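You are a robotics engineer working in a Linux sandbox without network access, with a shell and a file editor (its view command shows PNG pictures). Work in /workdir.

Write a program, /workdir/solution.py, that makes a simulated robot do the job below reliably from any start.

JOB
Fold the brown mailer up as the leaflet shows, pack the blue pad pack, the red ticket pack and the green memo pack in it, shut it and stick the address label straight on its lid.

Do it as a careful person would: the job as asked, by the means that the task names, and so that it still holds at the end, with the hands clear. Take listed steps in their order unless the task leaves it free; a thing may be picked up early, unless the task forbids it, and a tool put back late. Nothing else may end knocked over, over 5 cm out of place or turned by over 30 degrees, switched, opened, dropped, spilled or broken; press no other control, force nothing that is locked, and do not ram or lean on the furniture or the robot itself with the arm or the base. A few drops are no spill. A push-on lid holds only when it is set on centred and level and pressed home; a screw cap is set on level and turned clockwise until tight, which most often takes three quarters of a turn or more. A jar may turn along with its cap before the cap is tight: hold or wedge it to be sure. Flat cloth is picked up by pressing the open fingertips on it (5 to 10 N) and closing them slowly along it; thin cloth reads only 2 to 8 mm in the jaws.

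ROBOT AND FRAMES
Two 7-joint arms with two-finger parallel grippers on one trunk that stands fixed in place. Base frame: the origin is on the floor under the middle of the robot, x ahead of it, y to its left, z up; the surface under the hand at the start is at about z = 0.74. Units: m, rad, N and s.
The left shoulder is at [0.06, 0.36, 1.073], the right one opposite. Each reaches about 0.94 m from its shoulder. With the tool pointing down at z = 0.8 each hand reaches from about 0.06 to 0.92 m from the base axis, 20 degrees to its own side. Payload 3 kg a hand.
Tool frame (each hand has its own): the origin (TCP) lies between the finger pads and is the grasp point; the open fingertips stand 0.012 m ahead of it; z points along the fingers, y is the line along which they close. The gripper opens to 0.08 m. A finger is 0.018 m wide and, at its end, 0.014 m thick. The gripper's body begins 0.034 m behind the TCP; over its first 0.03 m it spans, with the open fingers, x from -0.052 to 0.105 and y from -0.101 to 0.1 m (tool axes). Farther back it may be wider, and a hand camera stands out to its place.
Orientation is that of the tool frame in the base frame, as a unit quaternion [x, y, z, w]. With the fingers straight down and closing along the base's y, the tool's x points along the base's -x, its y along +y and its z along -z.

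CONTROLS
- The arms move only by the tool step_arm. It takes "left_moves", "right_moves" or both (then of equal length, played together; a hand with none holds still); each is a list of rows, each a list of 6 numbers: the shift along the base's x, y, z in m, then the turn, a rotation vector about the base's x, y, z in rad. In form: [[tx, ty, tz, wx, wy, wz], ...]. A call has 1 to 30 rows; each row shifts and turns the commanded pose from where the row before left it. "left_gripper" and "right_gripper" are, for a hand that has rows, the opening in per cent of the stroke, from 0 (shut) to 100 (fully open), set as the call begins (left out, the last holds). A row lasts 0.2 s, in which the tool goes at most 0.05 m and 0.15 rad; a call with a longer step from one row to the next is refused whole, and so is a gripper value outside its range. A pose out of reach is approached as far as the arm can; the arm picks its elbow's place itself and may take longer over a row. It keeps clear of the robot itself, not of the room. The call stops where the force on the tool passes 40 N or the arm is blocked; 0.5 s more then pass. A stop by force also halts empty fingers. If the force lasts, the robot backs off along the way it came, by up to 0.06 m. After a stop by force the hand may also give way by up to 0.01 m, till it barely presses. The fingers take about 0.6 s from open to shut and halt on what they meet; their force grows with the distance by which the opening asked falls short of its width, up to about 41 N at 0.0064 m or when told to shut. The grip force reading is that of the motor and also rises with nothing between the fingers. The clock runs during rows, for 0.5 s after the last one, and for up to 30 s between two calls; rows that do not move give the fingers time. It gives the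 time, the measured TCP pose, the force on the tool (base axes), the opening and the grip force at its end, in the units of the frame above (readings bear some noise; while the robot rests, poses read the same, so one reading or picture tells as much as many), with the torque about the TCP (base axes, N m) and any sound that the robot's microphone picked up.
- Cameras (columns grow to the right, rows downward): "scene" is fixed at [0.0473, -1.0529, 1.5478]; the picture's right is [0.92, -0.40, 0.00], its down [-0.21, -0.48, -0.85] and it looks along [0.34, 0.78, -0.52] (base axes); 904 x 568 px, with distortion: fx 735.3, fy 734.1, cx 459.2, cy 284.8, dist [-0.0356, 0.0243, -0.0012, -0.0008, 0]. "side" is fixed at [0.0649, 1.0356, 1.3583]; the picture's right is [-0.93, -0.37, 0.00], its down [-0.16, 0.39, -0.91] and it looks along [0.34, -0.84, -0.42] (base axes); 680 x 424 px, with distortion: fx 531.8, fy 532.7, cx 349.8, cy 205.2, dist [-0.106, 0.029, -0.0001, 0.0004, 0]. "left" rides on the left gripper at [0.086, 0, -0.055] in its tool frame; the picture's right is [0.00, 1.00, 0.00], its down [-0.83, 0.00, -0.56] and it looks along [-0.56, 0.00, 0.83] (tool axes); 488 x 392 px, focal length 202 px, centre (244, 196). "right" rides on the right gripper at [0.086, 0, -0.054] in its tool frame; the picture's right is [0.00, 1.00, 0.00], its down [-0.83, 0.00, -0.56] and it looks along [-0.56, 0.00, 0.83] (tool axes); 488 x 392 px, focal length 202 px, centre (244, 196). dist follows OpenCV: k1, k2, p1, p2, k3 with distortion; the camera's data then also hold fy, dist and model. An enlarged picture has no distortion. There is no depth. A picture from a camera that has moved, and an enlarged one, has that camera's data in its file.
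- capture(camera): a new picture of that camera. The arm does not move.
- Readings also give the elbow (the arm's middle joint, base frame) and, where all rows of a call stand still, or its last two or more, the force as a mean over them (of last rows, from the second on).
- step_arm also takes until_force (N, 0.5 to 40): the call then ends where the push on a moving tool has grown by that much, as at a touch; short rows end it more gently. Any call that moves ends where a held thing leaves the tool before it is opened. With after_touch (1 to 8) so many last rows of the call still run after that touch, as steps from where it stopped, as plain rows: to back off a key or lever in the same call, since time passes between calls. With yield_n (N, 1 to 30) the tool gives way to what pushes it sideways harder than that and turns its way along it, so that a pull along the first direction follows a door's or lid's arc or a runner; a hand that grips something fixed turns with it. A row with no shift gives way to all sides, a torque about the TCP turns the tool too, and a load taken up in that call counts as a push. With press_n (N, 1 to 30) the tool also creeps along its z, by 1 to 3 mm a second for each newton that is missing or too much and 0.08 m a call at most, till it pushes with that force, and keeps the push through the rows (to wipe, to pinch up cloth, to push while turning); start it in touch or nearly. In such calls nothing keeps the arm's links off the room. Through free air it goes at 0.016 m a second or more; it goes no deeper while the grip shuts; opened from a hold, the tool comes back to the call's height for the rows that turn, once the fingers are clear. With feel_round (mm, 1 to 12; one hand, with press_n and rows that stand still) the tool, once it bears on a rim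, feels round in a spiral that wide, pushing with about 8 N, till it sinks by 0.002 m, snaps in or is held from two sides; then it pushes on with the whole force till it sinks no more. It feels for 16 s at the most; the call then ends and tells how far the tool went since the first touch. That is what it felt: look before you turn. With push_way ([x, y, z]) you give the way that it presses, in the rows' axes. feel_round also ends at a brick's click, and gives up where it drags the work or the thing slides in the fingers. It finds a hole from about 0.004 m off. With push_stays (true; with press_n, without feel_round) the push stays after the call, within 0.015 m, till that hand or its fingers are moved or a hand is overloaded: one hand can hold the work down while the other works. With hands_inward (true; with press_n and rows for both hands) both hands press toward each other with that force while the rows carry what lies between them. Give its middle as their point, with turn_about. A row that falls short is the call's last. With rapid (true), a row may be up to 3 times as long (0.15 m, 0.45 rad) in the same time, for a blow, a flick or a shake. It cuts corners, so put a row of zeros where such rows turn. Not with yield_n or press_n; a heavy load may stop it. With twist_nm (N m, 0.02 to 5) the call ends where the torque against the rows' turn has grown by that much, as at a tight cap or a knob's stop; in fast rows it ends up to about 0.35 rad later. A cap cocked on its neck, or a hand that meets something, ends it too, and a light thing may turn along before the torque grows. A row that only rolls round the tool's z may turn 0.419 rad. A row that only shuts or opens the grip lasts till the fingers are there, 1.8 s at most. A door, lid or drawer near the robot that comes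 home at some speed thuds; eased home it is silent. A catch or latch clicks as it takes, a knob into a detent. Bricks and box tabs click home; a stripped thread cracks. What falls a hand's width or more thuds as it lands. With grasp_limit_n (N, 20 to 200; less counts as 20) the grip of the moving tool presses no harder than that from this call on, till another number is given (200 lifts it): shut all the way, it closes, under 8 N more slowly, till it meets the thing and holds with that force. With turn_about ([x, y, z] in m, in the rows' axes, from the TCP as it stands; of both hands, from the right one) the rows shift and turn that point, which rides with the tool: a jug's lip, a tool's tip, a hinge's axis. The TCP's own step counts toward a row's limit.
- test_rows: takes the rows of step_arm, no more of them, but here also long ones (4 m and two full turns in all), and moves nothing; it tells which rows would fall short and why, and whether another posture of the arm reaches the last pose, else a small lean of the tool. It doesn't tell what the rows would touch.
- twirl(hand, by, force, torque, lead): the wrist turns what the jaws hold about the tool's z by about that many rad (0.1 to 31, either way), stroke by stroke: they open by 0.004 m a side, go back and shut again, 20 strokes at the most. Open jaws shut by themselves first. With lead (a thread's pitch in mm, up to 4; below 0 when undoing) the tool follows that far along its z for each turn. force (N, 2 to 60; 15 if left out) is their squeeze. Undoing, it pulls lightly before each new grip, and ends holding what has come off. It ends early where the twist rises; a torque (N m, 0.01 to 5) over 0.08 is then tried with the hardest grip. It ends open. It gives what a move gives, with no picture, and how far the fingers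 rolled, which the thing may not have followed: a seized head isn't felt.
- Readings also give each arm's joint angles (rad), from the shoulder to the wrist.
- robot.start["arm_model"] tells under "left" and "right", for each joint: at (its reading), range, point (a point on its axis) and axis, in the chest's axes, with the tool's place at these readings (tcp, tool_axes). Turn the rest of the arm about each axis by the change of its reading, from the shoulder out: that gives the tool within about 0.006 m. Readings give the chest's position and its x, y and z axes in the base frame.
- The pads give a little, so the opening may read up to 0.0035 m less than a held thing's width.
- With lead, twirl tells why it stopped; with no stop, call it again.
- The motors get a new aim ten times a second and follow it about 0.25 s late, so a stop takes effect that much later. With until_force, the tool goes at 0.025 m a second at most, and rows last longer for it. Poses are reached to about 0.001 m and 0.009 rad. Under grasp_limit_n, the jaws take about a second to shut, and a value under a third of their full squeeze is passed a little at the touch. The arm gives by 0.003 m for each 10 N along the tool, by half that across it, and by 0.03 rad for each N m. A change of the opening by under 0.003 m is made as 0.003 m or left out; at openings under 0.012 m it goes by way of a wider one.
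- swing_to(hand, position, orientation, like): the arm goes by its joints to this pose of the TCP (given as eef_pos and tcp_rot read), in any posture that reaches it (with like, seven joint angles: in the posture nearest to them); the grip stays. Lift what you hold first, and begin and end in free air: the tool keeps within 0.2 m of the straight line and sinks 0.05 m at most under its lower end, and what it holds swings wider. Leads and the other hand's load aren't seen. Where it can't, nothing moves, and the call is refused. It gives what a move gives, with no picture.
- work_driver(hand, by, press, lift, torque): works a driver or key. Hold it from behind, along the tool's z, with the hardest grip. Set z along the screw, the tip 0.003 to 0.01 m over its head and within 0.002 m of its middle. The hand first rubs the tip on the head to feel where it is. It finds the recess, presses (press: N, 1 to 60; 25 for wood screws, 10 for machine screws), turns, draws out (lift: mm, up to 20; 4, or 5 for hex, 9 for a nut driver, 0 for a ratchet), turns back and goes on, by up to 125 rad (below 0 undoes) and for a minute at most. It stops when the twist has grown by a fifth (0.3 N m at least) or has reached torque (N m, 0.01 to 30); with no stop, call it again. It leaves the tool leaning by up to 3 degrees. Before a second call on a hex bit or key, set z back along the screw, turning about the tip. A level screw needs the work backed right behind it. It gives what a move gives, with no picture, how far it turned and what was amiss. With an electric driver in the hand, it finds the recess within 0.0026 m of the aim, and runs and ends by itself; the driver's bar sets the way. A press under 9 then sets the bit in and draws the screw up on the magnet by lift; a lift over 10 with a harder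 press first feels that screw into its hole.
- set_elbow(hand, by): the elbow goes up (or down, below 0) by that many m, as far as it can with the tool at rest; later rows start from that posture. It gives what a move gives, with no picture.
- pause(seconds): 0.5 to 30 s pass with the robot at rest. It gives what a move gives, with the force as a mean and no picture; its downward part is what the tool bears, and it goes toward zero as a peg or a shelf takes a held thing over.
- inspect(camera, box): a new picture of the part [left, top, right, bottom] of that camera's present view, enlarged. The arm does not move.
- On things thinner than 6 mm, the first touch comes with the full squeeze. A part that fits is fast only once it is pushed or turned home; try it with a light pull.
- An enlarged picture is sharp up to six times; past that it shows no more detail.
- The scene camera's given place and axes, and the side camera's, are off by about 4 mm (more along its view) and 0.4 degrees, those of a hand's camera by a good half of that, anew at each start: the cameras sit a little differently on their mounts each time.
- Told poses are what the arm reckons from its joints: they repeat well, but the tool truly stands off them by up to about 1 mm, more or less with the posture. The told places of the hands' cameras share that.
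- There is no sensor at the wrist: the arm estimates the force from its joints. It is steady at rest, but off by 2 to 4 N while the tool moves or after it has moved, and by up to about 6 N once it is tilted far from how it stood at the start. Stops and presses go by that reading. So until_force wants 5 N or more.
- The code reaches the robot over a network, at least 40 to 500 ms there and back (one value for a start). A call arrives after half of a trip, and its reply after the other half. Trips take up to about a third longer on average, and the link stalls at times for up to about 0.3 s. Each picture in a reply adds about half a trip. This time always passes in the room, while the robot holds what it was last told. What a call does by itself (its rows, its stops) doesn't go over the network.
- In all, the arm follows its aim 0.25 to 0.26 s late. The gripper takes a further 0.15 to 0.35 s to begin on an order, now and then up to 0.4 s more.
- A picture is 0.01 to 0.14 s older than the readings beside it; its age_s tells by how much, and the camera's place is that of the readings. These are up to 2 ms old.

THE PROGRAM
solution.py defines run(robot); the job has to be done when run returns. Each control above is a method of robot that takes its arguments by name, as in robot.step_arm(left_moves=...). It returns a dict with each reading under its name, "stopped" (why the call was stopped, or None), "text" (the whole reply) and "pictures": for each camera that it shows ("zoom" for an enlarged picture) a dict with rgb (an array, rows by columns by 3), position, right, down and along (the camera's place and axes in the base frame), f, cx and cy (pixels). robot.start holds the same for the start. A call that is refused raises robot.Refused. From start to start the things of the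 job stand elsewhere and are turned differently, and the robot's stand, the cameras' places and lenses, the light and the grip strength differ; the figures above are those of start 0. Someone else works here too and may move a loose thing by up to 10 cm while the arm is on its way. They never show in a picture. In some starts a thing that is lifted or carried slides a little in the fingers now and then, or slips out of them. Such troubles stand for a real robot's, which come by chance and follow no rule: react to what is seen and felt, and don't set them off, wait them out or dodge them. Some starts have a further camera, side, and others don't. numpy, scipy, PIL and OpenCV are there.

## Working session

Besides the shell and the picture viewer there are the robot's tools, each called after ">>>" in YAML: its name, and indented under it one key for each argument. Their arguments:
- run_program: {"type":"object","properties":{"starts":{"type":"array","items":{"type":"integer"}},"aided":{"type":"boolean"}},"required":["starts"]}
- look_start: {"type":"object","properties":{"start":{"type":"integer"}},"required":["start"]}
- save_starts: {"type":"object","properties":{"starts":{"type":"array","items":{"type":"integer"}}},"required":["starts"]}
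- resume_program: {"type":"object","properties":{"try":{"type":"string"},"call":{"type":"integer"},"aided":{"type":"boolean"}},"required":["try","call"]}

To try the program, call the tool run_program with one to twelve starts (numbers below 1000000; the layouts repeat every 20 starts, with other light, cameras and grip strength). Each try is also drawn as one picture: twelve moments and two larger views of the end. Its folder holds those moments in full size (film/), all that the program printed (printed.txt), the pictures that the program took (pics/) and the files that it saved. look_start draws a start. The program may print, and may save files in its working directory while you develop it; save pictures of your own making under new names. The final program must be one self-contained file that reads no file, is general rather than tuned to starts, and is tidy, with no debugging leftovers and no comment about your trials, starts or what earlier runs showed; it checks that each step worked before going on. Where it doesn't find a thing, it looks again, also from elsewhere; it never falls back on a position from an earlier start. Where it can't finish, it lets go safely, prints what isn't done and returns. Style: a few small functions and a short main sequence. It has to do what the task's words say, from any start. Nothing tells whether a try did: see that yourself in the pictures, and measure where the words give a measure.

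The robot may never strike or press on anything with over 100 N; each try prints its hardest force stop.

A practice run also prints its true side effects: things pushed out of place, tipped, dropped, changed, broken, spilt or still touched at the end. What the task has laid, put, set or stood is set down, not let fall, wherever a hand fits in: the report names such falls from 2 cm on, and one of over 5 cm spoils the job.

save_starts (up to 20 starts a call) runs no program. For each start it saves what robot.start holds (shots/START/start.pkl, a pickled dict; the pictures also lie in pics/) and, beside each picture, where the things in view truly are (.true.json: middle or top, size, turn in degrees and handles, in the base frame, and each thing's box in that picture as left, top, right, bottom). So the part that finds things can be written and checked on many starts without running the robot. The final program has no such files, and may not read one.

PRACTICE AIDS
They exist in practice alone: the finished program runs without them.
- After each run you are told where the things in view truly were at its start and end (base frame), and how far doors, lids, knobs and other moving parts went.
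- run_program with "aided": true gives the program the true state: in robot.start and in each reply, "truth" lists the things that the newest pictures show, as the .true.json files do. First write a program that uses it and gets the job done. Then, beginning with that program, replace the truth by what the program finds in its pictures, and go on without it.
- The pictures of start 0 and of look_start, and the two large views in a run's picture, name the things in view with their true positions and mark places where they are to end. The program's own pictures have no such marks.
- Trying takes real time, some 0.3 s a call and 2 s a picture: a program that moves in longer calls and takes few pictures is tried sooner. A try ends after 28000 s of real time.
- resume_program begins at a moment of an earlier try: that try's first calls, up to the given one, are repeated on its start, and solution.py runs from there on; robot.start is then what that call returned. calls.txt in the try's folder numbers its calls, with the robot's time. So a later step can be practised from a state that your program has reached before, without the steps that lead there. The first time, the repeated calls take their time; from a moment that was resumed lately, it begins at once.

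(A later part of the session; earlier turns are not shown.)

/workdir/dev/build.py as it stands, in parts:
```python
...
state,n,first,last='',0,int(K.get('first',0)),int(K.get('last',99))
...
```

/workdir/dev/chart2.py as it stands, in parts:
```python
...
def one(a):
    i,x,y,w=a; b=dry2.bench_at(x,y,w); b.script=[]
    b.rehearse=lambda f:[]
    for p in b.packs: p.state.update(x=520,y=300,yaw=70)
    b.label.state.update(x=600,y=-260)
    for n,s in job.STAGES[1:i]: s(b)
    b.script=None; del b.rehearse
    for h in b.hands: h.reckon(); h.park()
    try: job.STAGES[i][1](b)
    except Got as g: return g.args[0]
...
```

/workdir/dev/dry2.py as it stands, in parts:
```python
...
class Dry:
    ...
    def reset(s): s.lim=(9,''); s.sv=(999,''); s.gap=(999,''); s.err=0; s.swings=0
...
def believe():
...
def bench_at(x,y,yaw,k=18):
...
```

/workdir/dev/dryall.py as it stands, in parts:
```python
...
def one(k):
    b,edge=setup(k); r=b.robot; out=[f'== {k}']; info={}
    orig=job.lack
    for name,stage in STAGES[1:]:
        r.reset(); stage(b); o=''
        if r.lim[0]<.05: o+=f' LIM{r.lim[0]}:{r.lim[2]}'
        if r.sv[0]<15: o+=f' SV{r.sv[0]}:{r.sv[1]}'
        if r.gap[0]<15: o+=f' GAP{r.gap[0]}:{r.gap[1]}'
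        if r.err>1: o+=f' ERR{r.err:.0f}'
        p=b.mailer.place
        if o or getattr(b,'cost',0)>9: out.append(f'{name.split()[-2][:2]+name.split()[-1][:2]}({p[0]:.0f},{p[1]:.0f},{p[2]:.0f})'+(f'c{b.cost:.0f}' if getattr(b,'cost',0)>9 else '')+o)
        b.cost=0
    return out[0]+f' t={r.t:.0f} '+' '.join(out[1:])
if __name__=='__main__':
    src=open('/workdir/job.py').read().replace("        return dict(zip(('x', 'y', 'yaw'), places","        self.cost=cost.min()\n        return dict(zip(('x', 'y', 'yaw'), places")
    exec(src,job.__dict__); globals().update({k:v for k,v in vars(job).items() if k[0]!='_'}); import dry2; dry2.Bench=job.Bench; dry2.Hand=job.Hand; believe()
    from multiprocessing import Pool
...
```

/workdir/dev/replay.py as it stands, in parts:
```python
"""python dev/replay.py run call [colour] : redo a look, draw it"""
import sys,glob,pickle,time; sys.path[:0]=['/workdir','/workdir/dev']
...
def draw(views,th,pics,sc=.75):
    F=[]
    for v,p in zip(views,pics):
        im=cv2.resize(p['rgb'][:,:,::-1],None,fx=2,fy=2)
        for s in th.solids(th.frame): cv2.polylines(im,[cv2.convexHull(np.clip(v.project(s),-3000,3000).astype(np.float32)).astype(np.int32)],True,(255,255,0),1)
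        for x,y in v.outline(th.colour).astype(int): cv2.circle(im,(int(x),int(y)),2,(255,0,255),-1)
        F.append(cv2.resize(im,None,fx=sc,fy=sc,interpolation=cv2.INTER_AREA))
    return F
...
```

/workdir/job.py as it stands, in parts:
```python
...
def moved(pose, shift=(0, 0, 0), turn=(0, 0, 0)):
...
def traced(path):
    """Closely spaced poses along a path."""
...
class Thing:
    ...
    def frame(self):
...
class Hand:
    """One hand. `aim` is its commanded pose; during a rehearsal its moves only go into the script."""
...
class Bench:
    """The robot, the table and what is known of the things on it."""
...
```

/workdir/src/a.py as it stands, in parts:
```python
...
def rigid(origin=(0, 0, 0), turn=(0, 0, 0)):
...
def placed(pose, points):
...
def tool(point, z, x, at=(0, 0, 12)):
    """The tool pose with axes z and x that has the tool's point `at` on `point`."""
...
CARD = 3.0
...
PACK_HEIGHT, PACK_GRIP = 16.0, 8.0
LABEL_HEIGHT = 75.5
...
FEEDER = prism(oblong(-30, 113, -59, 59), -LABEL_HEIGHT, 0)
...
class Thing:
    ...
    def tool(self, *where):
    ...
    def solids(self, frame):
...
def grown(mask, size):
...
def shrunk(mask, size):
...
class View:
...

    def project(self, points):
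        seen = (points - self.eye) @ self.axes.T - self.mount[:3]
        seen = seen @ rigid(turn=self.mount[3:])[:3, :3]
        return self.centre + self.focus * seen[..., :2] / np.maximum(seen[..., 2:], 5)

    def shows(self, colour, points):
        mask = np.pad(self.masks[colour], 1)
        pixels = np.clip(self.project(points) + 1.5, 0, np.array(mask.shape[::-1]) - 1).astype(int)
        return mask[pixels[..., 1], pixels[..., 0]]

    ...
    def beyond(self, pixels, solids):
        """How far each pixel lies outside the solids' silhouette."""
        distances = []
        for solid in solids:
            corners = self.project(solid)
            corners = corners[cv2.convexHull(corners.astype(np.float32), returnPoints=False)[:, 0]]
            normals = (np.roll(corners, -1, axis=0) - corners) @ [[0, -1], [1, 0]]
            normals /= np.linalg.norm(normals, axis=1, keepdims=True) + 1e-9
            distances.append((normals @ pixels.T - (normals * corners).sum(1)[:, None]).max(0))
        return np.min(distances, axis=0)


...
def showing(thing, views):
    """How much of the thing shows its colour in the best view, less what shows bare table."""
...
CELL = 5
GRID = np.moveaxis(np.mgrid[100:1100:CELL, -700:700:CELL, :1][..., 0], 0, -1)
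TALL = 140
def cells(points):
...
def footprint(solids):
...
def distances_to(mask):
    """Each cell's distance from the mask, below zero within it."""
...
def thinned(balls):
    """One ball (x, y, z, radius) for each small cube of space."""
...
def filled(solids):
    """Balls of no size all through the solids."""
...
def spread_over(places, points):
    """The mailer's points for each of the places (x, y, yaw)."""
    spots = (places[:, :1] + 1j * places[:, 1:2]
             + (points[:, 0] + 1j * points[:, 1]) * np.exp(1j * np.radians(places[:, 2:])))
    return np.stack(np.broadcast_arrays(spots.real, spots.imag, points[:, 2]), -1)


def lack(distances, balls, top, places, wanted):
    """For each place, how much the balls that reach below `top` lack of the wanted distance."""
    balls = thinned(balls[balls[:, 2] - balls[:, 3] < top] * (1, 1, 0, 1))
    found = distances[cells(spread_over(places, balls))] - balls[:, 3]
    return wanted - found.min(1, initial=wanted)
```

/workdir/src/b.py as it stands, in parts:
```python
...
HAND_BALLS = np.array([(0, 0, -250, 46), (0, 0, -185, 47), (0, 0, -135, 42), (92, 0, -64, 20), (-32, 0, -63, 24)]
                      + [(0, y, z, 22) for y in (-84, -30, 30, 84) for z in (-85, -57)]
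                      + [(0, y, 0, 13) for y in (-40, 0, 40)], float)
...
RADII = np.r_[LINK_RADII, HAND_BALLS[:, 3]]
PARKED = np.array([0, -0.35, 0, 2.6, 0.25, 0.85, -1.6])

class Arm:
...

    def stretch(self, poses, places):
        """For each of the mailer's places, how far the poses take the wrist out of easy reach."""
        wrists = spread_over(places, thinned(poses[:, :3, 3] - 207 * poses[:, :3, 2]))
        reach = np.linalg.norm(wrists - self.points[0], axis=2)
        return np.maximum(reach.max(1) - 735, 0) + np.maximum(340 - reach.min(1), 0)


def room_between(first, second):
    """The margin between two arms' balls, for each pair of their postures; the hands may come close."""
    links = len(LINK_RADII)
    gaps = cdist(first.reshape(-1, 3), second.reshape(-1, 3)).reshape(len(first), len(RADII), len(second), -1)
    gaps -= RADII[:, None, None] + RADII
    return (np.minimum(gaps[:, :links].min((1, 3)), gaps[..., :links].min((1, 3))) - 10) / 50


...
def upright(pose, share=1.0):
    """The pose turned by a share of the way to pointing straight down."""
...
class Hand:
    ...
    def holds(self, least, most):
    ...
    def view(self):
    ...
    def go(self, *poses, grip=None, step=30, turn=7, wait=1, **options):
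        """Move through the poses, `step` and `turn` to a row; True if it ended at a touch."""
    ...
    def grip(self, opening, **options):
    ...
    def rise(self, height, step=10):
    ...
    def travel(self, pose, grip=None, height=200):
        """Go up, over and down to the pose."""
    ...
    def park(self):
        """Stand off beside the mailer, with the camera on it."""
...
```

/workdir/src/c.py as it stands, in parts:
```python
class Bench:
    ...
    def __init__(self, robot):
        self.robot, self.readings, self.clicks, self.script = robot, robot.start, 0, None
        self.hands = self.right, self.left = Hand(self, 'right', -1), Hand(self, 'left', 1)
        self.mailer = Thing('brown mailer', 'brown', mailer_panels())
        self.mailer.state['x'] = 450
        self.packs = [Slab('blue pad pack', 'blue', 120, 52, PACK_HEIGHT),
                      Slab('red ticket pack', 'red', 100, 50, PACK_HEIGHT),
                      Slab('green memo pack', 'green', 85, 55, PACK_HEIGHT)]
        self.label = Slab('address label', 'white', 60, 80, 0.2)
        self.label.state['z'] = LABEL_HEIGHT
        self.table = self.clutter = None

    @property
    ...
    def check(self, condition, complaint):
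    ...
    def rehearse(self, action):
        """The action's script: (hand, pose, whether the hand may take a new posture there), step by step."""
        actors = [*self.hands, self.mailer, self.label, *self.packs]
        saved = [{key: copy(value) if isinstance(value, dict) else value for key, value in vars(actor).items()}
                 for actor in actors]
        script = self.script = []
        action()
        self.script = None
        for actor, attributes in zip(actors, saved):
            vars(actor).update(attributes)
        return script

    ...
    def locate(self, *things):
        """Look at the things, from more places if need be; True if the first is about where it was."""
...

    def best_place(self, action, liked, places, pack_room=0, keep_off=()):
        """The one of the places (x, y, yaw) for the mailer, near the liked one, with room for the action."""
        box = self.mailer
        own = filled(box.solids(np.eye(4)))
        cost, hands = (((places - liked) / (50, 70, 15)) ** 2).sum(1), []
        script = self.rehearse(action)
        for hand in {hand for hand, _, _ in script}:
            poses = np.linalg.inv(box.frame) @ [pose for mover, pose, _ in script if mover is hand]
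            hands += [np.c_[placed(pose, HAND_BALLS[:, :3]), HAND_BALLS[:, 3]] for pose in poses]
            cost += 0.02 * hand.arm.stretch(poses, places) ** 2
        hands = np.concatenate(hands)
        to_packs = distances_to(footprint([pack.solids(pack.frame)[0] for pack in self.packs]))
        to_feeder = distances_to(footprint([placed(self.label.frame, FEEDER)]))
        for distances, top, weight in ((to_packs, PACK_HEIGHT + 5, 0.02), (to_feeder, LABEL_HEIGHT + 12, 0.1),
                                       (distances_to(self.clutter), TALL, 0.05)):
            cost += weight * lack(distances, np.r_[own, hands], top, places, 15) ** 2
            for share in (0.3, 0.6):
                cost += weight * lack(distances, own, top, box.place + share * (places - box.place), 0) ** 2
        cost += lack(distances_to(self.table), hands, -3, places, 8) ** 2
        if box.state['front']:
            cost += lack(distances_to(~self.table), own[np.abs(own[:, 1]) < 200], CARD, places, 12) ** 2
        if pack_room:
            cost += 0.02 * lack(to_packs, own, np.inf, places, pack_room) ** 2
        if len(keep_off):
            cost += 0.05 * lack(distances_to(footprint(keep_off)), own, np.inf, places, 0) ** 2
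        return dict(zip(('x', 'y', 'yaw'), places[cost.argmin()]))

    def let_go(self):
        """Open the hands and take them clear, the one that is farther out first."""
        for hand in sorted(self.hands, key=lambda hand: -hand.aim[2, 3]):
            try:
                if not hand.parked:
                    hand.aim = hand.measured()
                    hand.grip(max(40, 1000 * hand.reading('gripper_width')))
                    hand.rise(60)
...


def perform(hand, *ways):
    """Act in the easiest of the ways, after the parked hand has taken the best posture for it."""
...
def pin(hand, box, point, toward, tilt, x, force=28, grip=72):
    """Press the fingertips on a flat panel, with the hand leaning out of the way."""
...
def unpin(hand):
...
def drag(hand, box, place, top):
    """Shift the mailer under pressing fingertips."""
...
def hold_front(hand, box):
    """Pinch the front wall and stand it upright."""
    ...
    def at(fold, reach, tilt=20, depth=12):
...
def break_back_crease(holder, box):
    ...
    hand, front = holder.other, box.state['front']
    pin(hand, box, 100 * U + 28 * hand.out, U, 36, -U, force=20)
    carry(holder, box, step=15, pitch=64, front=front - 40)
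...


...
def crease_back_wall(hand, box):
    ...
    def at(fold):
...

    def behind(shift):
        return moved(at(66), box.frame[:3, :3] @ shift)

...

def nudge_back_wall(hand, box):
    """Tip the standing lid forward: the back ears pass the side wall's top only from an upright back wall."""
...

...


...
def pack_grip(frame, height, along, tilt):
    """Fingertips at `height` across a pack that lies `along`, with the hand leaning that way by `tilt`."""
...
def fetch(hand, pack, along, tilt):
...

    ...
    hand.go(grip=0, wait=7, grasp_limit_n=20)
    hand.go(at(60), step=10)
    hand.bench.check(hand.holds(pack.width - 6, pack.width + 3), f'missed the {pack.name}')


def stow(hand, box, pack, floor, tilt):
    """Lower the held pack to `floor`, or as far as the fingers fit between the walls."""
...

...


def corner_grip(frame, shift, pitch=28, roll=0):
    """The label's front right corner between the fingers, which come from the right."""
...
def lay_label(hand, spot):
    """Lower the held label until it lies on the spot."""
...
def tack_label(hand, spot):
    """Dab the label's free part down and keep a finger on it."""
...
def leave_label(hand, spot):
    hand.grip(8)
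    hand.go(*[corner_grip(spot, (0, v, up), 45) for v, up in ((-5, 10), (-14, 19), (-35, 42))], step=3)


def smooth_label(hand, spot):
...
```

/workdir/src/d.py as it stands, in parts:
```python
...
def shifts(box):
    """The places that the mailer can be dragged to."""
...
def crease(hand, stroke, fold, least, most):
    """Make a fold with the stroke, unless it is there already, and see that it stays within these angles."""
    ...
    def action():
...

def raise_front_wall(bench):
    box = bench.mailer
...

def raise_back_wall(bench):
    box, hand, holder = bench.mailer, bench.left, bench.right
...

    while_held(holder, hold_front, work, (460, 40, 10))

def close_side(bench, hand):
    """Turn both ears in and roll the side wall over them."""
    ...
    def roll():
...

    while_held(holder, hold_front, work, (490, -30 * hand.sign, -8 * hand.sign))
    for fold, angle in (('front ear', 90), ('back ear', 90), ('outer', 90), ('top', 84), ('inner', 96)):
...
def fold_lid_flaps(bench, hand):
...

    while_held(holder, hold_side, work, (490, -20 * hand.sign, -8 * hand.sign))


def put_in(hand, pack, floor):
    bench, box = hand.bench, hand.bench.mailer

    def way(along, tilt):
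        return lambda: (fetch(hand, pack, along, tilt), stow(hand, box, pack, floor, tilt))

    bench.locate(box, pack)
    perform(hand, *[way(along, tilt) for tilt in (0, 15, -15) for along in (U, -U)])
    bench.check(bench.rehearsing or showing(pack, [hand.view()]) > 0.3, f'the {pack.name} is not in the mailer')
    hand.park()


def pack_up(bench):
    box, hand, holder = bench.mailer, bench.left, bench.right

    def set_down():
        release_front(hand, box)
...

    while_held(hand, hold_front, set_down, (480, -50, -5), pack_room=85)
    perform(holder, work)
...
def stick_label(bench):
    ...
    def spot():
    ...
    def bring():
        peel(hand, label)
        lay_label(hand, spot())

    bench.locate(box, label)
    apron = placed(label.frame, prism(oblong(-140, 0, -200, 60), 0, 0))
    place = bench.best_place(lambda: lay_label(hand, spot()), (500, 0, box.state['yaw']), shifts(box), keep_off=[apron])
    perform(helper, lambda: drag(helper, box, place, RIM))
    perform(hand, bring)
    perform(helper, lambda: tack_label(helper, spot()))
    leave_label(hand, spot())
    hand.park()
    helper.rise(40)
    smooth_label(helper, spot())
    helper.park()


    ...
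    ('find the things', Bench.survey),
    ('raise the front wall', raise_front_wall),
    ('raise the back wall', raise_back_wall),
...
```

View /workdir/pics/a.png

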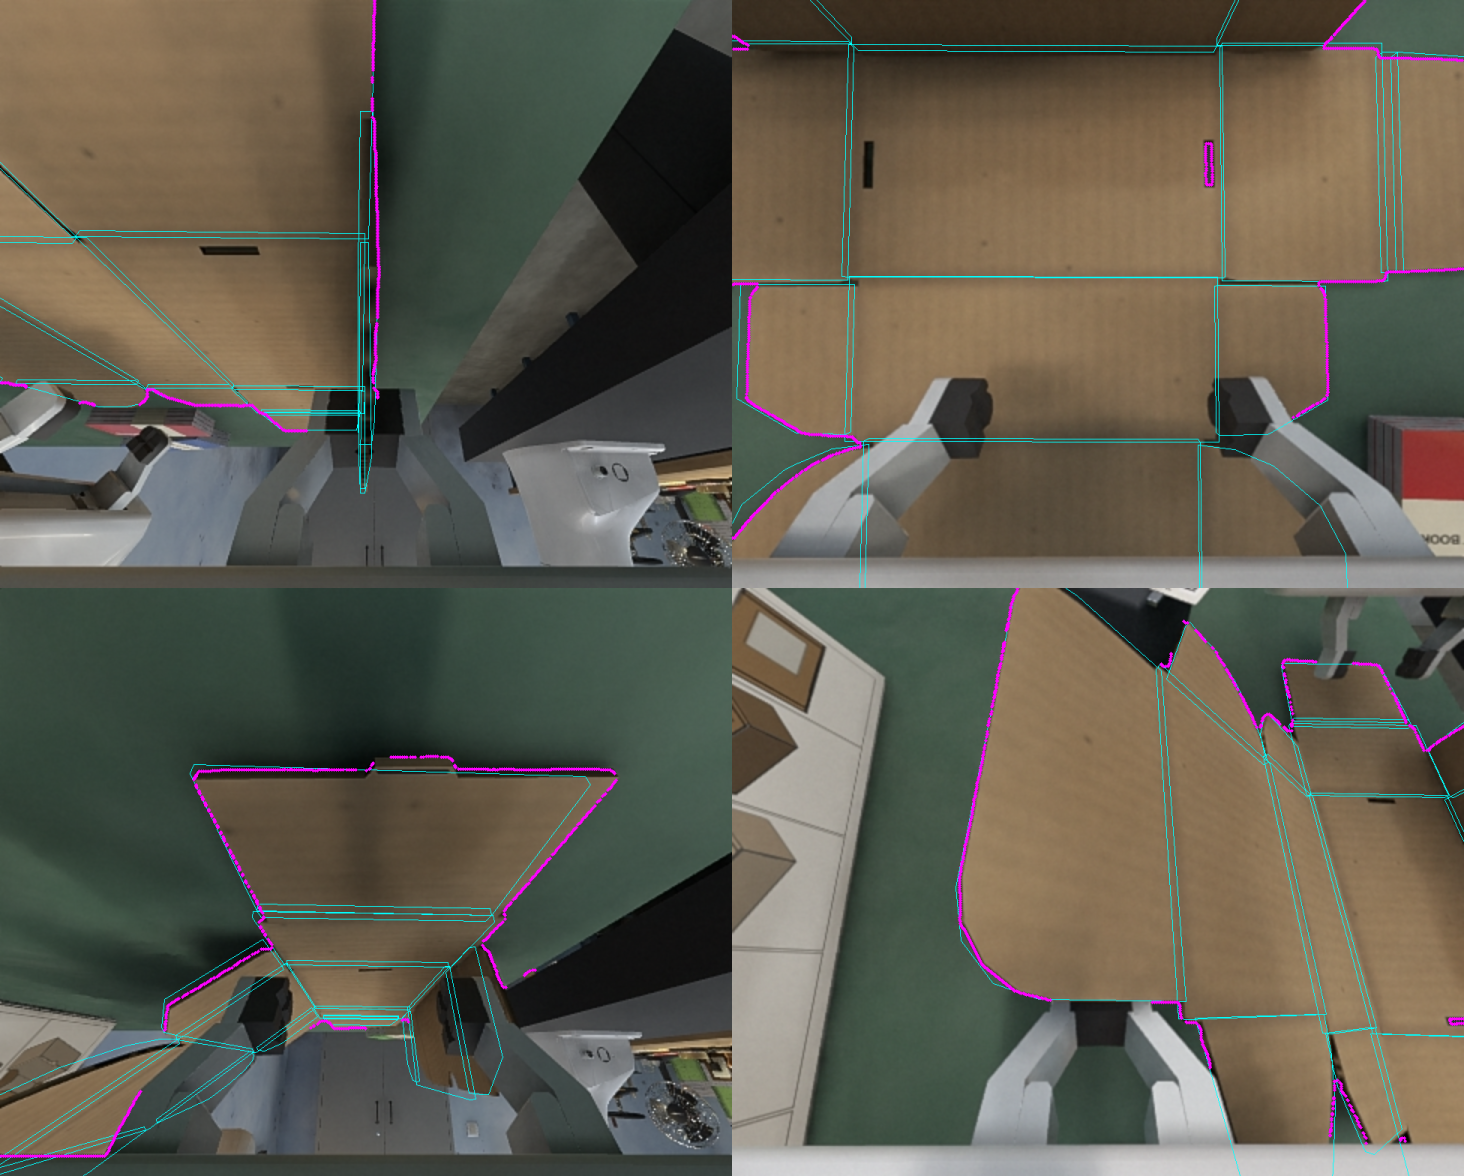

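```bash
cd /workdir; python - <<'E'
s=open('src/a.py').read()
s=s.replace('''    def project(self, points):
        seen = (points - self.eye) @ self.axes.T - self.mount[:3]
        seen = seen @ rigid(turn=self.mount[3:])[:3, :3]
        return self.centre + self.focus * seen[..., :2] / np.maximum(seen[..., 2:], 5)
''','''    def seen(self, points):
        """The points in the camera's axes."""
        return ((points - self.eye) @ self.axes.T - self.mount[:3]) @ rigid(turn=self.mount[3:])[:3, :3]

    def project(self, seen):
        return self.centre + self.focus * seen[..., :2] / np.maximum(seen[..., 2:], 5)
''').replace("self.project(points) + 1.5","self.project(self.seen(points)) + 1.5")
s=s.replace('''        """How far each pixel lies outside the solids' silhouette."""
        distances = []
        for solid in solids:
            corners = self.project(solid)
            corners = corners[cv2.convexHull(corners.astype(np.float32), returnPoints=False)[:, 0]]
            normals = (np.roll(corners, -1, axis=0) - corners) @ [[0, -1], [1, 0]]
            normals /= np.linalg.norm(normals, axis=1, keepdims=True) + 1e-9
''','''        """How far each pixel lies outside the solids' silhouette, in pixels or, close up, in 0.6 mm."""
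        distances = []
        for solid in map(self.seen, solids):
            corners = self.project(solid)
            hull = cv2.convexHull(corners.astype(np.float32), returnPoints=False)[:, 0]
            corners, play = corners[hull], np.hypot(1, 0.6 * self.focus / np.maximum(solid[hull, 2:], 30))
            normals = (np.roll(corners, -1, axis=0) - corners) @ [[0, -1], [1, 0]]
            normals /= (np.linalg.norm(normals, axis=1, keepdims=True) + 1e-9) * (play + np.roll(play, -1)) / 2
''')
s=s.replace("    return wanted - found.min(1, initial=wanted)\n","    return wanted - found.min(1, initial=wanted)\n")
open('src/a.py','w').write(s)

s=open('src/c.py').read()
s=s.replace("        self.mailer.state['x'] = 450\n","        self.mailer.state['x'], self.mailer.slack['pitch'] = 450, 0.5\n")
s=s.replace("        self.table = self.clutter = None\n","        self.table = self.clutter = self.claimed = None\n")
s=s.replace("""        script = self.script = []
        action()
        self.script = None
""","""        outer, self.script = self.script, []
        action()
        script, self.script = self.script, outer
""")
a=s.index("    def best_place("); b=s.index("    def let_go(")
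s=s[:a]+'''    def loose_packs(self, but=None):
        return footprint([pack.solids(pack.frame)[0] for pack in self.packs if not pack.state['z'] and pack is not but])

    def best_place(self, action, liked, places, pack_room=0, keep_off=()):
        """The one of the places (x, y, yaw) for the mailer, near the liked one, with room for the action.

        In a rehearsal, packs can still be set aside; the room that is needed is then noted in `claimed`.
        """
        box, script = self.mailer, self.rehearse(action)
        own = filled(box.solids(np.eye(4)))
        cost, hands = (((places - liked) / (50, 70, 15)) ** 2).sum(1), []
        for hand in {hand for hand, _, _ in script}:
            poses = np.linalg.inv(box.frame) @ [pose for mover, pose, _ in script if mover is hand]
            hands += [np.c_[placed(pose, HAND_BALLS[:, :3]), HAND_BALLS[:, 3]] for pose in poses]
            cost += 0.02 * hand.arm.stretch(poses, places) ** 2
        hands = np.concatenate(hands)

        def crowding(mask, top):
            on_the_way = [lack(mask, own, top, box.place + share * (places - box.place), 0) for share in (0.3, 0.6)]
            return (np.array([lack(mask, np.r_[own, hands], top, places, 15), *on_the_way]) ** 2).sum(0)

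        cost += np.minimum(0.05 * crowding(self.loose_packs(), PACK_HEIGHT + 5), 1 if self.rehearsing else np.inf)
        cost += 0.1 * crowding(footprint([placed(self.label.frame, FEEDER)]), LABEL_HEIGHT + 12)
        cost += 0.05 * crowding(self.clutter, TALL)
        cost += lack(self.table, hands, -3, places, 8) ** 2
        if box.state['front']:
            cost += lack(~self.table, own[np.abs(own[:, 1]) < 200], CARD, places, 12) ** 2
        if pack_room:
            cost += 0.02 * lack(self.loose_packs(), own, np.inf, places, pack_room) ** 2
        if len(keep_off):
            cost += 0.05 * lack(footprint(keep_off), own, np.inf, places, 0) ** 2
        best = places[cost.argmin()]
        if self.rehearsing:
            way = box.place + np.linspace(0, 1, 8)[:, None] * (best - box.place)
            self.claimed |= covered(own, PACK_HEIGHT + 5, way) | covered(hands, PACK_HEIGHT + 5, best[None])
        return dict(zip(('x', 'y', 'yaw'), best))

    def spare_place(self, pack):
        """A place for the pack outside the claimed room, where it is easy to pick up again."""
        places = np.mgrid[330:780:15, 100:520:15, -90:90:22.5].reshape(3, -1).T
        own = filled(pack.solids(np.eye(4)))
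        cost = (((places - pack.place) / (120, 120, 120)) ** 2).sum(1)
        cost += 0.01 * self.left.arm.stretch(tool(60 * H, -H, U)[None], places, least=400) ** 2
        for mask, wanted in ((self.claimed, 28), (self.loose_packs(but=pack), 35), (~self.table, 25), (self.clutter, 90)):
            cost += 0.05 * lack(mask, own, np.inf, places, wanted) ** 2
        return dict(zip(('x', 'y', 'yaw'), places[cost.argmin()]))

'''+s[b:]
s=s.replace('''def stow(hand, box, pack, floor, tilt):''','''def set_down(hand, pack, along, tilt, place):
    pack.state.update(place)
    hand.travel(pack_grip(pack.frame, 50, along, tilt), height=50)
    hand.go(pack_grip(pack.frame, PACK_GRIP + 1, along, tilt), step=5, until_force=12)
    hand.grip(pack.width + 14)
    hand.rise(50)


def stow(hand, box, pack, floor, tilt):''').replace("hand.go(at(60), step=10)\n    hand.bench.check(hand.holds(pack","hand.go(at(50), step=10)\n    hand.bench.check(hand.holds(pack")
open('src/c.py','w').write(s)

s=open('src/a.py').read()
a=s.index("def lack(")
s=s[:a]+'''def below(balls, top):
    return thinned(balls[balls[:, 2] - balls[:, 3] < top] * (1, 1, 0, 1))


def lack(mask, balls, top, places, wanted):
    """For each place, how much the balls that reach below `top` lack of the wanted distance from the mask."""
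    balls = below(balls, top)
    found = distances_to(mask)[cells(spread_over(places, balls))] - balls[:, 3]
    return wanted - found.min(1, initial=wanted)


def covered(balls, top, places):
    """The cells under the balls that reach below `top`, at any of the places."""
    balls, mask = below(balls, top), np.zeros(GRID.shape[:2], np.uint8)
    for points in spread_over(places, balls):
        for row, column, radius in zip(*cells(points), balls[:, 3]):
            cv2.circle(mask, (int(column), int(row)), round(radius / CELL), 1, -1)
    return shrunk(grown(mask, 7), 7)
'''
s=s.replace('''"""The mailer's points for each of the places''','''"""A thing's points for each of the places''')
open('src/a.py','w').write(s)
s=open('src/b.py').read()
s=s.replace("def stretch(self, poses, places):","def stretch(self, poses, places, least=350):").replace("np.maximum(340 - reach","np.maximum(least - reach").replace("For each of the mailer's places","For each of a thing's places")
open('src/b.py','w').write(s)

s=open('src/d.py').read()
a=s.index("def raise_front_wall("); b=s.index("def raise_back_wall(")
s=s[:a]+'''def move_pack(hand, pack, put):
    """Pick the pack up, with whichever grip is easiest, and `put(along, tilt)` it somewhere."""
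    def way(along, tilt):
        return lambda: (fetch(hand, pack, along, tilt), put(along, tilt), hand.park())

    perform(hand, *[way(along, tilt) for tilt in (0, 15, -15) for along in (U, -U)])


def make_room(bench):
    """Set aside the packs that lie where the mailer is going to be while it is still wide."""
    hand = bench.left
    bench.locate(bench.mailer, bench.label, *bench.packs)
    bench.claimed = footprint([])
    bench.rehearse(lambda: (raise_front_wall(bench), raise_back_wall(bench), close_side(bench, hand)))
    for pack in bench.packs:
        if (grown(bench.claimed, 5) & footprint(pack.solids(pack.frame))).any():
            place = bench.spare_place(pack)
            move_pack(hand, pack, lambda along, tilt: set_down(hand, pack, along, tilt, place))
            bench.locate(pack)


def raise_front_wall(bench):
    box, hand, holder = bench.mailer, bench.right, bench.left

    def work():
        pin(holder, box, 45 * U + 15 * holder.out, U, 36, -U)
        hand.park()
        bench.locate(box)
        crease(hand, fold_front_wall, 'front', 68, 96)
        unpin(holder)

    bench.locate(box, bench.label, *bench.packs)
    place = bench.best_place(lambda: (work(), hold_front(hand, box)), (460, 30, box.state['yaw']), shifts(box))
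    perform(holder, lambda: drag(holder, box, place, CARD))
    perform(holder, work)


'''+s[b:]
a=s.index("def put_in("); b=s.index("def pack_up(")
s=s[:a]+'''def put_in(hand, pack, floor):
    bench, box = hand.bench, hand.bench.mailer

    def put(_, tilt):
        stow(hand, box, pack, floor, tilt)
        bench.check(bench.rehearsing or showing(pack, [hand.view()]) > 0.3, f'the {pack.name} is not in the mailer')

    bench.locate(box, pack)
    move_pack(hand, pack, put)


'''+s[b:]
s=s.replace("def set_down():","def leave():").replace("hold_front, set_down, (480, -50, -5)","hold_front, leave, (500, -30, 0)")
s=s.replace("(460, 40, 10))","(470, 20, 13))").replace("(490, -30 * hand.sign, -8 * hand.sign)","(525, 20 - 40 * hand.sign, -3 + 4 * hand.sign)").replace("(490, -20 * hand.sign, -8 * hand.sign)","(510, 40 * hand.sign, -7 * hand.sign)")
s=s.replace("""    helper.rise(40)
    smooth_label(helper, spot())
    helper.park()
""","""    unpin(helper)
    perform(helper, lambda: (smooth_label(helper, spot()), helper.park()))
""")
s=s.replace("    ('raise the front wall'","    ('make room', make_room),\n    ('raise the front wall'")
open('src/d.py','w').write(s)

s=open('dev/replay.py').read()
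s=s.replace("v.project(s)","v.project(v.seen(s))"); open('dev/replay.py','w').write(s)
s=open('dev/dryall.py').read()
s=s.replace("return dict(zip(('x', 'y', 'yaw'), places\",\"        self.cost=cost.min()\\n        return dict(zip(('x', 'y', 'yaw'), places\")","best = places[\",\"        self.cost=cost.min()\\n        best = places[\")")
s=s.replace("        r.reset(); stage(b); o=''","        was=[p.place for p in b.packs]; r.reset(); stage(b); o=''\n        if name=='make room': o=''.join(f' {p.colour}{w.round()}->{p.place.round()}'.replace('.','') for p,w in zip(b.packs,was) if any(p.place!=w)); b.cost=0")
open('dev/dryall.py','w').write(s)
E
python dev/build.py; python dev/replay.py 061 60,74; cd dev;  time OMP_NUM_THREADS=1 OPENBLAS_NUM_THREADS=1 python dryall.py "range(20)"
```

```text
60 [414.3 -31.6  -0.5] q0.82 s0.54 err[ 0.3  0.4 -0.5] tilt0/0 
74 [412.8 -33.9  -2. ] q0.71 s0.60 err[ 2.8  1.1 -0. ] tilt0/2 back=36/33
== 0 t=1162 maro(363,-102,-20) blue[436 201 -83]->[705 235 -90] red[605 192  84]->[600 295   0] green[326 205  75]->[765 235 -90] bawa(414,136,-15) GAP10:r carry
== 1 t=1127 maro(408,-11,2) blue[540 322  11]->[675 370 -22] red[585 219  14]->[735 280  22] green[340 358  65]->[540 415 -22] bawa(438,160,-8) GAP11:r carry laon(500,30,0) GAP-8:r park
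== 2 t=1139 maro(443,19,-19) blue[642 255  -6]->[735 265 -45] red[639 142 -17]->[765 115 -90] green[401 231  84]->[600 325   0] bawa(438,172,-8) GAP9:r carry
== 3 t=1117 maro(373,-21,-5) blue[556 289 -13]->[690 340   0] red[641 172 -15]->[750 265  22] green[341 314 -22]->[570 355   0] bawa(438,172,-8) GAP9:r carry laon(500,0,-8) GAP8:r park
== 4 t=1109 maro(526,2,13) blue[634 336  31]->[630 355  22] red[630 238  -1]->[735 265   0] green[443 350  55]->[765 370  68] bawa(438,172,-8) GAP10:r carry
== 5 t=1099 maro(409,103,-4) red[605 283   0]->[630 295   0] green[392 375  18]->[450 430   0] bawa(414,136,-15) SV14:l sweep_back_wall GAP10:r carry laon(500,-4,0) GAP14:r park
== 6 t=1071 maro(402,108,-12) red[565 309 -19]->[600 295 -90] bawa(378,136,-22)c13 GAP7:r carry
== 7 t=1135 maro(492,-128,-1) blue[752 134  48]->[750 250   0] red[393 155 -83]->[600 265   0] green[542 174   7]->[375 190 -90] bawa(558,28,30)c19 laon(500,0,0) GAP-16:r park
== 8 t=1151 maro(367,-53,-16) blue[519 225   6]->[690 280 -22] red[560 128  14]->[720 190   0] green[378 264  37]->[765 310 -22] bawa(414,136,-15) GAP11:r carry laon(500,-4,-8) GAP10:r park
== 9 t=1105 maro(481,87,-33) red[698 238   9]->[765 400   0] green[413 321 -57]->[765 100 -90] frwa(427,67,-33) GAP8:r park bawa(438,196,-8)c9 GAP8:r carry
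== 10 t=1135 maro(527,-8,-15) blue[729 252 -29]->[765 250 -22] red[733 136  30]->[615 310   0] green[490 240  83]->[765 130 -90] bawa(462,16,0)c44 LIM0.0:l2 park SV3:l crease_back_wall ERR5 lesi(522,-8,0) LIM0.0:l2 park SV12:l park
== 11 t=1100 maro(502,-29,-18) blue[632 302  29]->[630 340   0] red[747 200  82]->[750 280  68] green[419 250  59]->[585 415   0] bawa(438,172,-8) GAP9:r carry
== 12 t=1087 maro(448,-84,14) blue[603 255  28]->[690 280   0] red[622 120   3]->[750 205  22] green[425 246 -79]->[450 295   0]
== 13 t=1137 maro(482,-123,0) blue[568 219  45]->[720 250   0] red[665  99  14]->[600 265   0] green[380 184  84]->[330 235 -90] laon(500,0,0) GAP-17:r park
== 14 t=1122 maro(396,57,15) red[596 252 -15]->[765 370 -68] green[391 344  71]->[705 280 -90] bawa(438,184,-8) GAP8:r carry laon(504,22,0) GAP10:r park
== 15 t=1129 maro(445,-61,21) blue[685 262 -55]->[705 280   0] red[642 143  -6]->[555 295   0] green[424 239 -48]->[435 295   0]
== 16 t=1091 maro(479,109,-28) red[534 382  33]->[540 415   0] bawa(414,136,-15) GAP10:r carry laon(500,4,-8) GAP-15:r park
== 17 t=1167 maro(378,-78,13) blue[481 238 -83]->[765 250  45] red[626 241  41]->[660 295   0] green[359 246  53]->[675 220 -90] bawa(402,124,-15)c13 GAP8:r carry
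== 18 t=1096 maro(395,-28,-5) blue[601 227  19]->[720 280   0] red[578 139  -2]->[690 175  68] green[365 236  29]->[600 295   0] bawa(402,112,-15)c12 GAP8:r carry
== 19 t=1112 maro(503,141,-16) blue[684 288 -35]->[720 295 -45] red[444 410 -79]->[510 445   0] bawa(438,172,-8) GAP9:r carry laon(500,0,0) GAP9:r park
real	3m23.264s
user	6m16.183s
sys	0m21.248s
```

```bash
cd /workdir; python - <<'E'
s=open('src/b.py').read()
a=s.index("    def stretch("); b=s.index("def room_between(")
s=s[:a]+'''    def stretch(self, poses, places, least=270):
        """For each of a thing's places, how far the poses in its axes take the wrist out of easy reach."""
        flanges = poses[:, :3, 3] - FLANGE * poses[:, :3, 2]
        few = np.unique(np.rint(flanges / 20), axis=0, return_index=True)[1]
        flanges, tcps = (spread_over(places, points[few]) for points in (flanges, poses[:, :3, 3]))
        arms = flanges - self.points[0]
        along = (arms * (tcps - flanges)).sum(2) / FLANGE
        reach = np.hypot(along, np.sqrt(np.abs((arms ** 2).sum(2) - along ** 2)) - WRIST_OFFSET)
        return np.maximum(reach.max(1) - 675, 0) + np.maximum(least - reach.min(1), 0)


'''+s[b:]
s=s.replace("PARKED =","FLANGE, WRIST_OFFSET = 207, 88\nPARKED =")
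open('src/b.py','w').write(s)
s=open('src/c.py').read()
s=s.replace("least=400","least=320").replace("1 if self.rehearsing else","3 if self.rehearsing else").replace("330:780:15","330:740:15")
s=s.replace("pin(hand, box, 100 * U + 28 * hand.out, U, 36, -U, force=20)","pin(hand, box, 100 * U + 52 * hand.out, U, 36, -U, force=20, grip=30)")
a=s.index("    def behind(shift):"); b=s.index("def nudge_back_wall")
s=s[:a]+'''    behind_lid = (235 * np.cos(np.radians(box.state['back'])) - 4) * U + 40 * H
    behind_lid = moved(at(66), box.frame[:3, :3] @ behind_lid)
    hand.travel(behind_lid, 0, height=290)
    above = upright(moved(behind_lid, 195 * H))
    hand.go(*map(at, (66, 78, 90, 100, 110)), step=8)
    hand.go(*map(at, (120, 128, 134, 140, 144, 148)), step=4, wait=50)
    hand.go(*map(at, (135, 120, 105, 90, 75, 66)), behind_lid, above, step=20)


'''+s[b:]
s=s.replace("((-5, 10), (-14, 19), (-35, 42))], step=3)","((-5, 10), (-14, 19), (-35, 42))], step=3)\n    hand.go(corner_grip(spot, (0, -120, 130), 45))")
open('src/c.py','w').write(s)
s=open('src/d.py').read()
s=s.replace("""        lay_label(hand, spot())

    bench""","""        lay_label(hand, spot())
        perform(helper, tack)

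    def tack():
        tack_label(helper, spot())
        leave_label(hand, spot())
        hand.park()
        unpin(helper)

    bench""").replace("""    perform(helper, lambda: tack_label(helper, spot()))
    leave_label(hand, spot())
    hand.park()
    unpin(helper)
""","")
open('src/d.py','w').write(s)
s=open('dev/dryall.py').read()
s=s.replace("""f' {p.colour}{w.round()}->{p.place.round()}'.replace('.','')""","""f' {p.colour[0]}>{p.place[0]:.0f},{p.place[1]:.0f}'""").replace("if o or getattr(b,'cost',0)>9:","if o or getattr(b,'cost',0)>9 or 'back' in name or 'side' in name:")
open('dev/dryall.py','w').write(s)
E
python dev/build.py; cd dev;  time OMP_NUM_THREADS=1 OPENBLAS_NUM_THREADS=1 python dryall.py "range(20)"
```

```text
== 0 t=1133 maro(363,-102,-20) b>735,250 r>615,310 g>375,340 bawa(462,136,-8) lesi(522,-20,0) risi(522,76,-15)
== 1 t=1143 maro(408,-11,2) b>675,370 r>735,280 g>540,415 bawa(462,148,-8) lesi(510,88,0) risi(486,184,-15)
== 2 t=1108 maro(443,19,-19) b>645,310 r>735,250 g>375,235 bawa(462,136,-8) lesi(522,-20,0) risi(522,76,-8)
== 3 t=1144 maro(373,-21,-5) b>690,310 r>735,355 g>585,340 bawa(462,148,-8) lesi(486,16,-8) risi(522,136,-15)
== 4 t=1044 maro(526,2,13) r>690,235 bawa(438,-32,8) lesi(522,-32,0) risi(510,88,-15)
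== 5 t=1099 maro(409,103,-4) r>630,295 g>465,415 bawa(426,124,-15) lesi(462,-8,-8) risi(474,136,-22)
== 6 t=1064 maro(402,108,-12) r>600,325 bawa(378,136,-30)c14 lesi(486,-20,-8) risi(474,64,-22)
== 7 t=1135 maro(492,-128,-1) b>735,250 r>375,190 g>615,265 bawa(510,52,15)c11 lesi(510,-20,8) risi(522,76,-8)
== 8 t=1168 maro(367,-53,-16) b>690,280 r>735,205 g>585,310 bawa(426,148,-15) lesi(498,4,8) risi(522,100,-22)
== 9 t=1092 maro(481,87,-33) r>735,250 g>525,415 frwa(427,67,-33) GAP8:r park bawa(450,136,-15) lesi(522,-20,0) risi(522,64,-15)
== 10 t=1123 maro(527,-8,-15) b>735,280 r>600,310 g>720,220 bawa(486,52,8)c21 lesi(522,-20,0) risi(510,88,-8)
== 11 t=1149 maro(502,-29,-18) b>645,340 r>735,265 g>375,220 bawa(462,148,-8) lesi(522,-20,0) risi(522,64,-8)
== 12 t=1095 maro(448,-84,14) b>585,265 r>735,220 g>450,295 bawa(474,-8,15) lesi(510,-68,0) risi(522,64,-8)
== 13 t=1135 maro(482,-123,0) b>735,250 r>615,250 g>330,235 frwa(412,27,0)c10 bawa(438,-44,8) lesi(510,-32,8) risi(510,76,-8)
== 14 t=1148 maro(396,57,15) b>645,385 r>735,370 g>360,400 bawa(486,196,0) lesi(486,-8,-8) risi(474,100,-22)
== 15 t=1073 maro(445,-61,21) r>540,280 g>420,295 bawa(474,-8,15) lesi(522,-32,0) risi(522,64,-8)
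== 16 t=1053 maro(479,109,-28) r>525,400 bawa(438,112,-15) lesi(486,-8,-15) risi(462,124,-22)
== 17 t=1192 maro(378,-78,13) b>735,250 r>600,295 g>675,220 bawa(402,124,-15)c24 lesi(486,-8,8) risi(522,100,-15)
== 18 t=1117 maro(395,-28,-5) b>720,310 r>480,325 g>345,265 bawa(462,40,8)c17 lesi(510,-8,-8) risi(486,88,-15)
== 19 t=1123 maro(503,141,-16) b>720,295 r>465,430 bawa(462,148,-8) lesi(498,-20,0) risi(474,100,-15)
real	3m34.605s
user	6m37.896s
sys	0m22.142s
```

```bash
cd /workdir/dev; cat > /tmp/t.py <<'E'
import sys; sys.path[:0]=['/workdir/dev']
from dry2 import *
believe()
job.Bench.best_place=lambda s,*a,**k:dict(zip(('x','y','yaw'),s.mailer.place))
go=Hand.go; R={}
def spy(h,*poses,**k):
    f=sys._getframe(1)
    while f.f_code.co_name in('travel','touch','rise','approach','grip','press'): f=f.f_back
    for p in traced([h.aim,*poses]):
        d=p[:3,3]-207*p[:3,2]-h.arm.points[0]; a=d@p[:3,2]; r=np.hypot(a,np.sqrt(d@d-a*a)-88); k_=(h.name[0],f.f_code.co_name)
        R[k_]=(min(R.get(k_,(999,0))[0],r),max(R.get(k_,(999,0))[1],r))
    return go(h,*poses,**k)
for pl in((470,20,13),(470,0,0),(440,-30,0)):
    b=bench_at(*pl); b.mailer.state['front']=82; Hand.go=spy; R.clear(); b.rehearse(lambda:raise_back_wall(b)); Hand.go=go
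    print(pl,' '.join(f'{k[0]}.{k[1]} {a:.0f}-{c:.0f};' for k,(a,c) in R.items()))
E
python /tmp/t.py; cp ../job.py /tmp/jobc.py; sed -i 's/b.rehearse=lambda f:\[\]/b.rehearse=lambda f:[]; b.claimed=job.footprint([])/; s/job.STAGES\[1:i\]/job.STAGES[2:i]/' chart2.py; OMP_NUM_THREADS=1 OPENBLAS_NUM_THREADS=1 python chart2.py "[3]"
```

```text
(470, 20, 13) r.hold_front 335-379; r.carry 379-531; l.park 351-543; l.pin 351-592; l.break_back_crease 570-588; l.reach_under_tuck 498-572; r.release_front 346-371; r.pin 347-417; l.sweep_back_wall 253-491; l.crease_back_wall 355-667; r.unpin 407-413; r.park 353-433;
(470, 0, 0) r.hold_front 310-352; r.carry 349-484; l.park 352-575; l.pin 352-636; l.break_back_crease 612-632; l.reach_under_tuck 559-614; r.release_front 318-342; r.pin 320-360; l.sweep_back_wall 279-552; l.crease_back_wall 356-717; r.unpin 347-355; r.park 341-389;
(440, -30, 0) r.hold_front 268-351; r.carry 309-445; l.park 354-566; l.pin 354-623; l.break_back_crease 596-619; l.reach_under_tuck 539-596; r.release_front 277-302; r.pin 278-326; l.sweep_back_wall 270-532; l.crease_back_wall 358-702; r.unpin 312-321; r.park 304-353;
raise the back wall yaw (-20, -7, 7, 20) y (180, 120, 60, 0, -60, -120)
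560  99 36 99 99 99 99 |  18 15 99 99 99 99 |  13  9 99 99 99 28 |   3  3  7 99 10 15
520  99 99 17 51 99 99 |  99 99 11 15 99 99 |   3  3 11 99 10 14 |   3  2  1  1  3 11
480   7 11 99 99 32 99 |   5  4  9 99 99 99 |   5  4  2  2 99 14 |   4  4  1  1  1  4
440   7  6  6 99 99 99 |   6  6  4  3 27 99 |   9  7  5  2  2 10 |  15  9  4  1  4  8
400   7  7  5  7 29 20 |   9 10  7  3  4 99 |  17 12 10  4  4 11 |  23 13 10  5 12 13
```

```bash
cd /workdir; sed -i 's/least=270/least=240/' src/b.py; python dev/build.py
```

```text
(no output)
```

>>> run_program:
  starts: [18]
  aided: true

```text
start 18: the program ran to its end; ended at 214 s after 101 calls; force stops 0; side effects: none; picture: runs/062_start18/film.png
truly, at the start (base frame, m): brown mailer middle [0.395, -0.028, 0.741], turned -95.0 degrees; blue pad pack middle [0.601, 0.227, 0.748], turned -161.0 degrees; brown mailer inside top [0.399, -0.029, 0.743], turned -95.0 degrees; red ticket pack middle [0.578, 0.139, 0.748], turned 178.0 degrees; green memo pack middle [0.365, 0.236, 0.748], turned -151.0 degrees; address label middle [0.562, -0.269, 0.816], turned -122.0 degrees; label feeder middle [0.606, -0.298, 0.777], turned -122.0 degrees; brown mailer right lid wing middle [0.558, -0.14, 0.741], turned to 0.0 degrees (shut 90.0, open 0.0); brown mailer right back ear middle [0.472, -0.138, 0.741], turned to 0.0 degrees (shut 90.0, open 0.0); brown mailer tuck flap middle [0.648, -0.049, 0.741], turned to -0.0 degrees (shut 90.0, open 0.0); brown mailer lid middle [0.567, -0.043, 0.741], turned to -0.0 degrees (shut 90.0, open 0.0); brown mailer left inner wall middle [0.411, 0.167, 0.741], turned to -0.0 degrees (shut 90.0, open 0.0); brown mailer back wall middle [0.482, -0.036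, 0.741], turned to -0.0 degrees (shut 90.0, open 0.0); brown mailer left wall top middle [0.408, 0.129, 0.741], turned to -0.0 degrees (shut 90.0, open 0.0); brown mailer right wall top middle [0.382, -0.186, 0.741], turned to -0.0 degrees (shut 90.0, open 0.0); brown mailer right outer wall middle [0.385, -0.147, 0.741], turned to -0.0 degrees (shut 90.0, open 0.0)
truly, at the end (base frame, m): brown mailer middle [0.395, -0.028, 0.741], turned -95.0 degrees; blue pad pack middle [0.72, 0.278, 0.748], turned -180.0 degrees; brown mailer inside top [0.399, -0.029, 0.743], turned -95.0 degrees; red ticket pack middle [0.584, 0.295, 0.748], turned -180.0 degrees; green memo pack middle [0.365, 0.236, 0.748], turned -151.0 degrees; address label middle [0.562, -0.269, 0.816], turned -122.0 degrees; label feeder middle [0.606, -0.298, 0.777], turned -122.0 degrees; brown mailer left inner wall middle [0.411, 0.167, 0.741], turned to -0.0 degrees (shut 90.0, open 0.0); brown mailer right inner wall middle [0.379, -0.224, 0.741], turned to -0.0 degrees (shut 90.0, open 0.0); brown mailer left wall top middle [0.408, 0.129, 0.741], turned to -0.0 degrees (shut 90.0, open 0.0); brown mailer right wall top middle [0.382, -0.186, 0.741], turned to -0.0 degrees (shut 90.0, open 0.0); brown mailer left outer wall middle [0.405, 0.09, 0.741], turned to -0.0 degrees (shut 90.0, open 0.0); brown mailer right back ear middle [0.472, -0.138, 0.741], turned to 0.0 degrees (shut 90.0, open 0.0); brown mailer right outer wall middle [0.385, -0.147, 0.741], turned to -0.0 degrees (shut 90.0, open 0.0); brown mailer left back ear middle [0.489, 0.067, 0.741], turned to 0.0 degrees (shut 90.0, open 0.0); brown mailer right lid wing middle [0.558, -0.14, 0.741], turned to 0.0 degrees (shut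 90.0, open 0.0)
truly, parts that move: brown mailer right lid wing turns from 90 (shut) to 0 (open) degrees: 0 at the start, 0 to 0 on the way, 0 at the end; brown mailer right back ear turns from 90 (shut) to 0 (open) degrees: 0 at the start, 0 to 0 on the way, 0 at the end; brown mailer tuck flap turns from 90 (shut) to 0 (open) degrees: -0 at the start, -0 to -0 on the way, -0 at the end; brown mailer lid turns from 90 (shut) to 0 (open) degrees: -0 at the start, -0 to -0 on the way, -0 at the end; brown mailer left inner wall turns from 90 (shut) to 0 (open) degrees: -0 at the start, -0 to -0 on the way, -0 at the end; brown mailer back wall turns from 90 (shut) to 0 (open) degrees: -0 at the start, -0 to -0 on the way, -0 at the end; brown mailer left wall top turns from 90 (shut) to 0 (open) degrees: -0 at the start, -0 to -0 on the way, -0 at the end; brown mailer right wall top turns from 90 (shut) to 0 (open) degrees: -0 at the start, -0 to -0 on the way, -0 at the end
== 0 find the things #0 0s cpu 0
 #8 14s survey blue [601.3 226.8  19.4] q0.93 s0.94 err[ 0.3 -0.2  0.4]
 #8 14s survey red [578.9 138.8  -1.7] q0.91 s0.94 err[ 0.9 -0.2  0.3]
 #8 14s survey green [365.6 235.9  29.3] q0.64 s0.50 err[ 0.6 -0.1  0.3]
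 #8 14s survey white [ 561.3 -269.7  -32.7] q0.93 s1.00 err[-0.7 -0.7 -0.7]
== 1 make room #8 14s cpu 7
 #10 14s make_room brown [395.3 -28.6  -4.8] q0.99 s0.99 err[ 0.3 -0.6  0.2] 
 #13 28s fetch blue [600.8 230.5  18.9] q0.92 s0.88 err[-0.2  3.5 -0.1]
 #26 55s fetch red [579.1 142.4  -1.8] q0.98 s0.75 err[1.1 3.4 0.2]
 #40 84s fetch green NOT FOUND [365.1 236.1  29.1] q0.55 s0.38 err[0.1 0.1 0.1]
 #43 94s fetch green NOT FOUND [365.1 236.1  29.1] q0.56 s0.38 err[0.1 0.1 0.1]
make room: cannot find the green memo pack
 #48 102s make_room brown [394.9 -29.1  -4.7] q0.99 s0.99 err[-0.1 -1.1  0.3] 
 #51 111s fetch red [570.3 297.1  -0.2] q0.97 s0.75 err[ 1.3  3.1 -0.2]
 #68 141s fetch green NOT FOUND [364.4 235.4  29.2] q0.58 s0.38 err[-0.6 -0.6  0.2]
 #71 150s fetch green NOT FOUND [364.4 235.4  29.2] q0.60 s0.38 err[-0.6 -0.6  0.2]
make room: cannot find the green memo pack
 #76 159s make_room brown [394.9 -29.1  -4.7] q0.99 s0.99 err[-0.1 -1.1  0.3] 
 #79 167s fetch red [584.9 298.2  -0.1] q0.95 s0.75 err[ 0.9  3.2 -0.1]
 #95 196s fetch green NOT FOUND [364.4 235.6  29.2] q0.53 s0.50 err[-0.6 -0.4  0.2]
 #98 205s fetch green NOT FOUND [364.4 235.6  29.2] q0.54 s0.50 err[-0.6 -0.4  0.2]
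make room: cannot find the green memo pack
NOT DONE
```

```bash
cd /workdir; python dev/replay.py 062 40 green; cp pics/a.png /tmp/a1.png; python dev/replay.py 062 13 blue; python -c "
import cv2,numpy as np
cv2.imwrite('pics/a.png',np.vstack([cv2.imread('/tmp/a1.png'),cv2.imread('pics/a.png')]))"
```

```text
40 [365.4 238.7  29.3] q0.55 s0.19 err[0.4 2.7 0.3] tilt0/0 
13 [600.8 230.5  18.9] q0.92 s0.88 err[-0.2  3.5 -0.1] tilt0/0 
```

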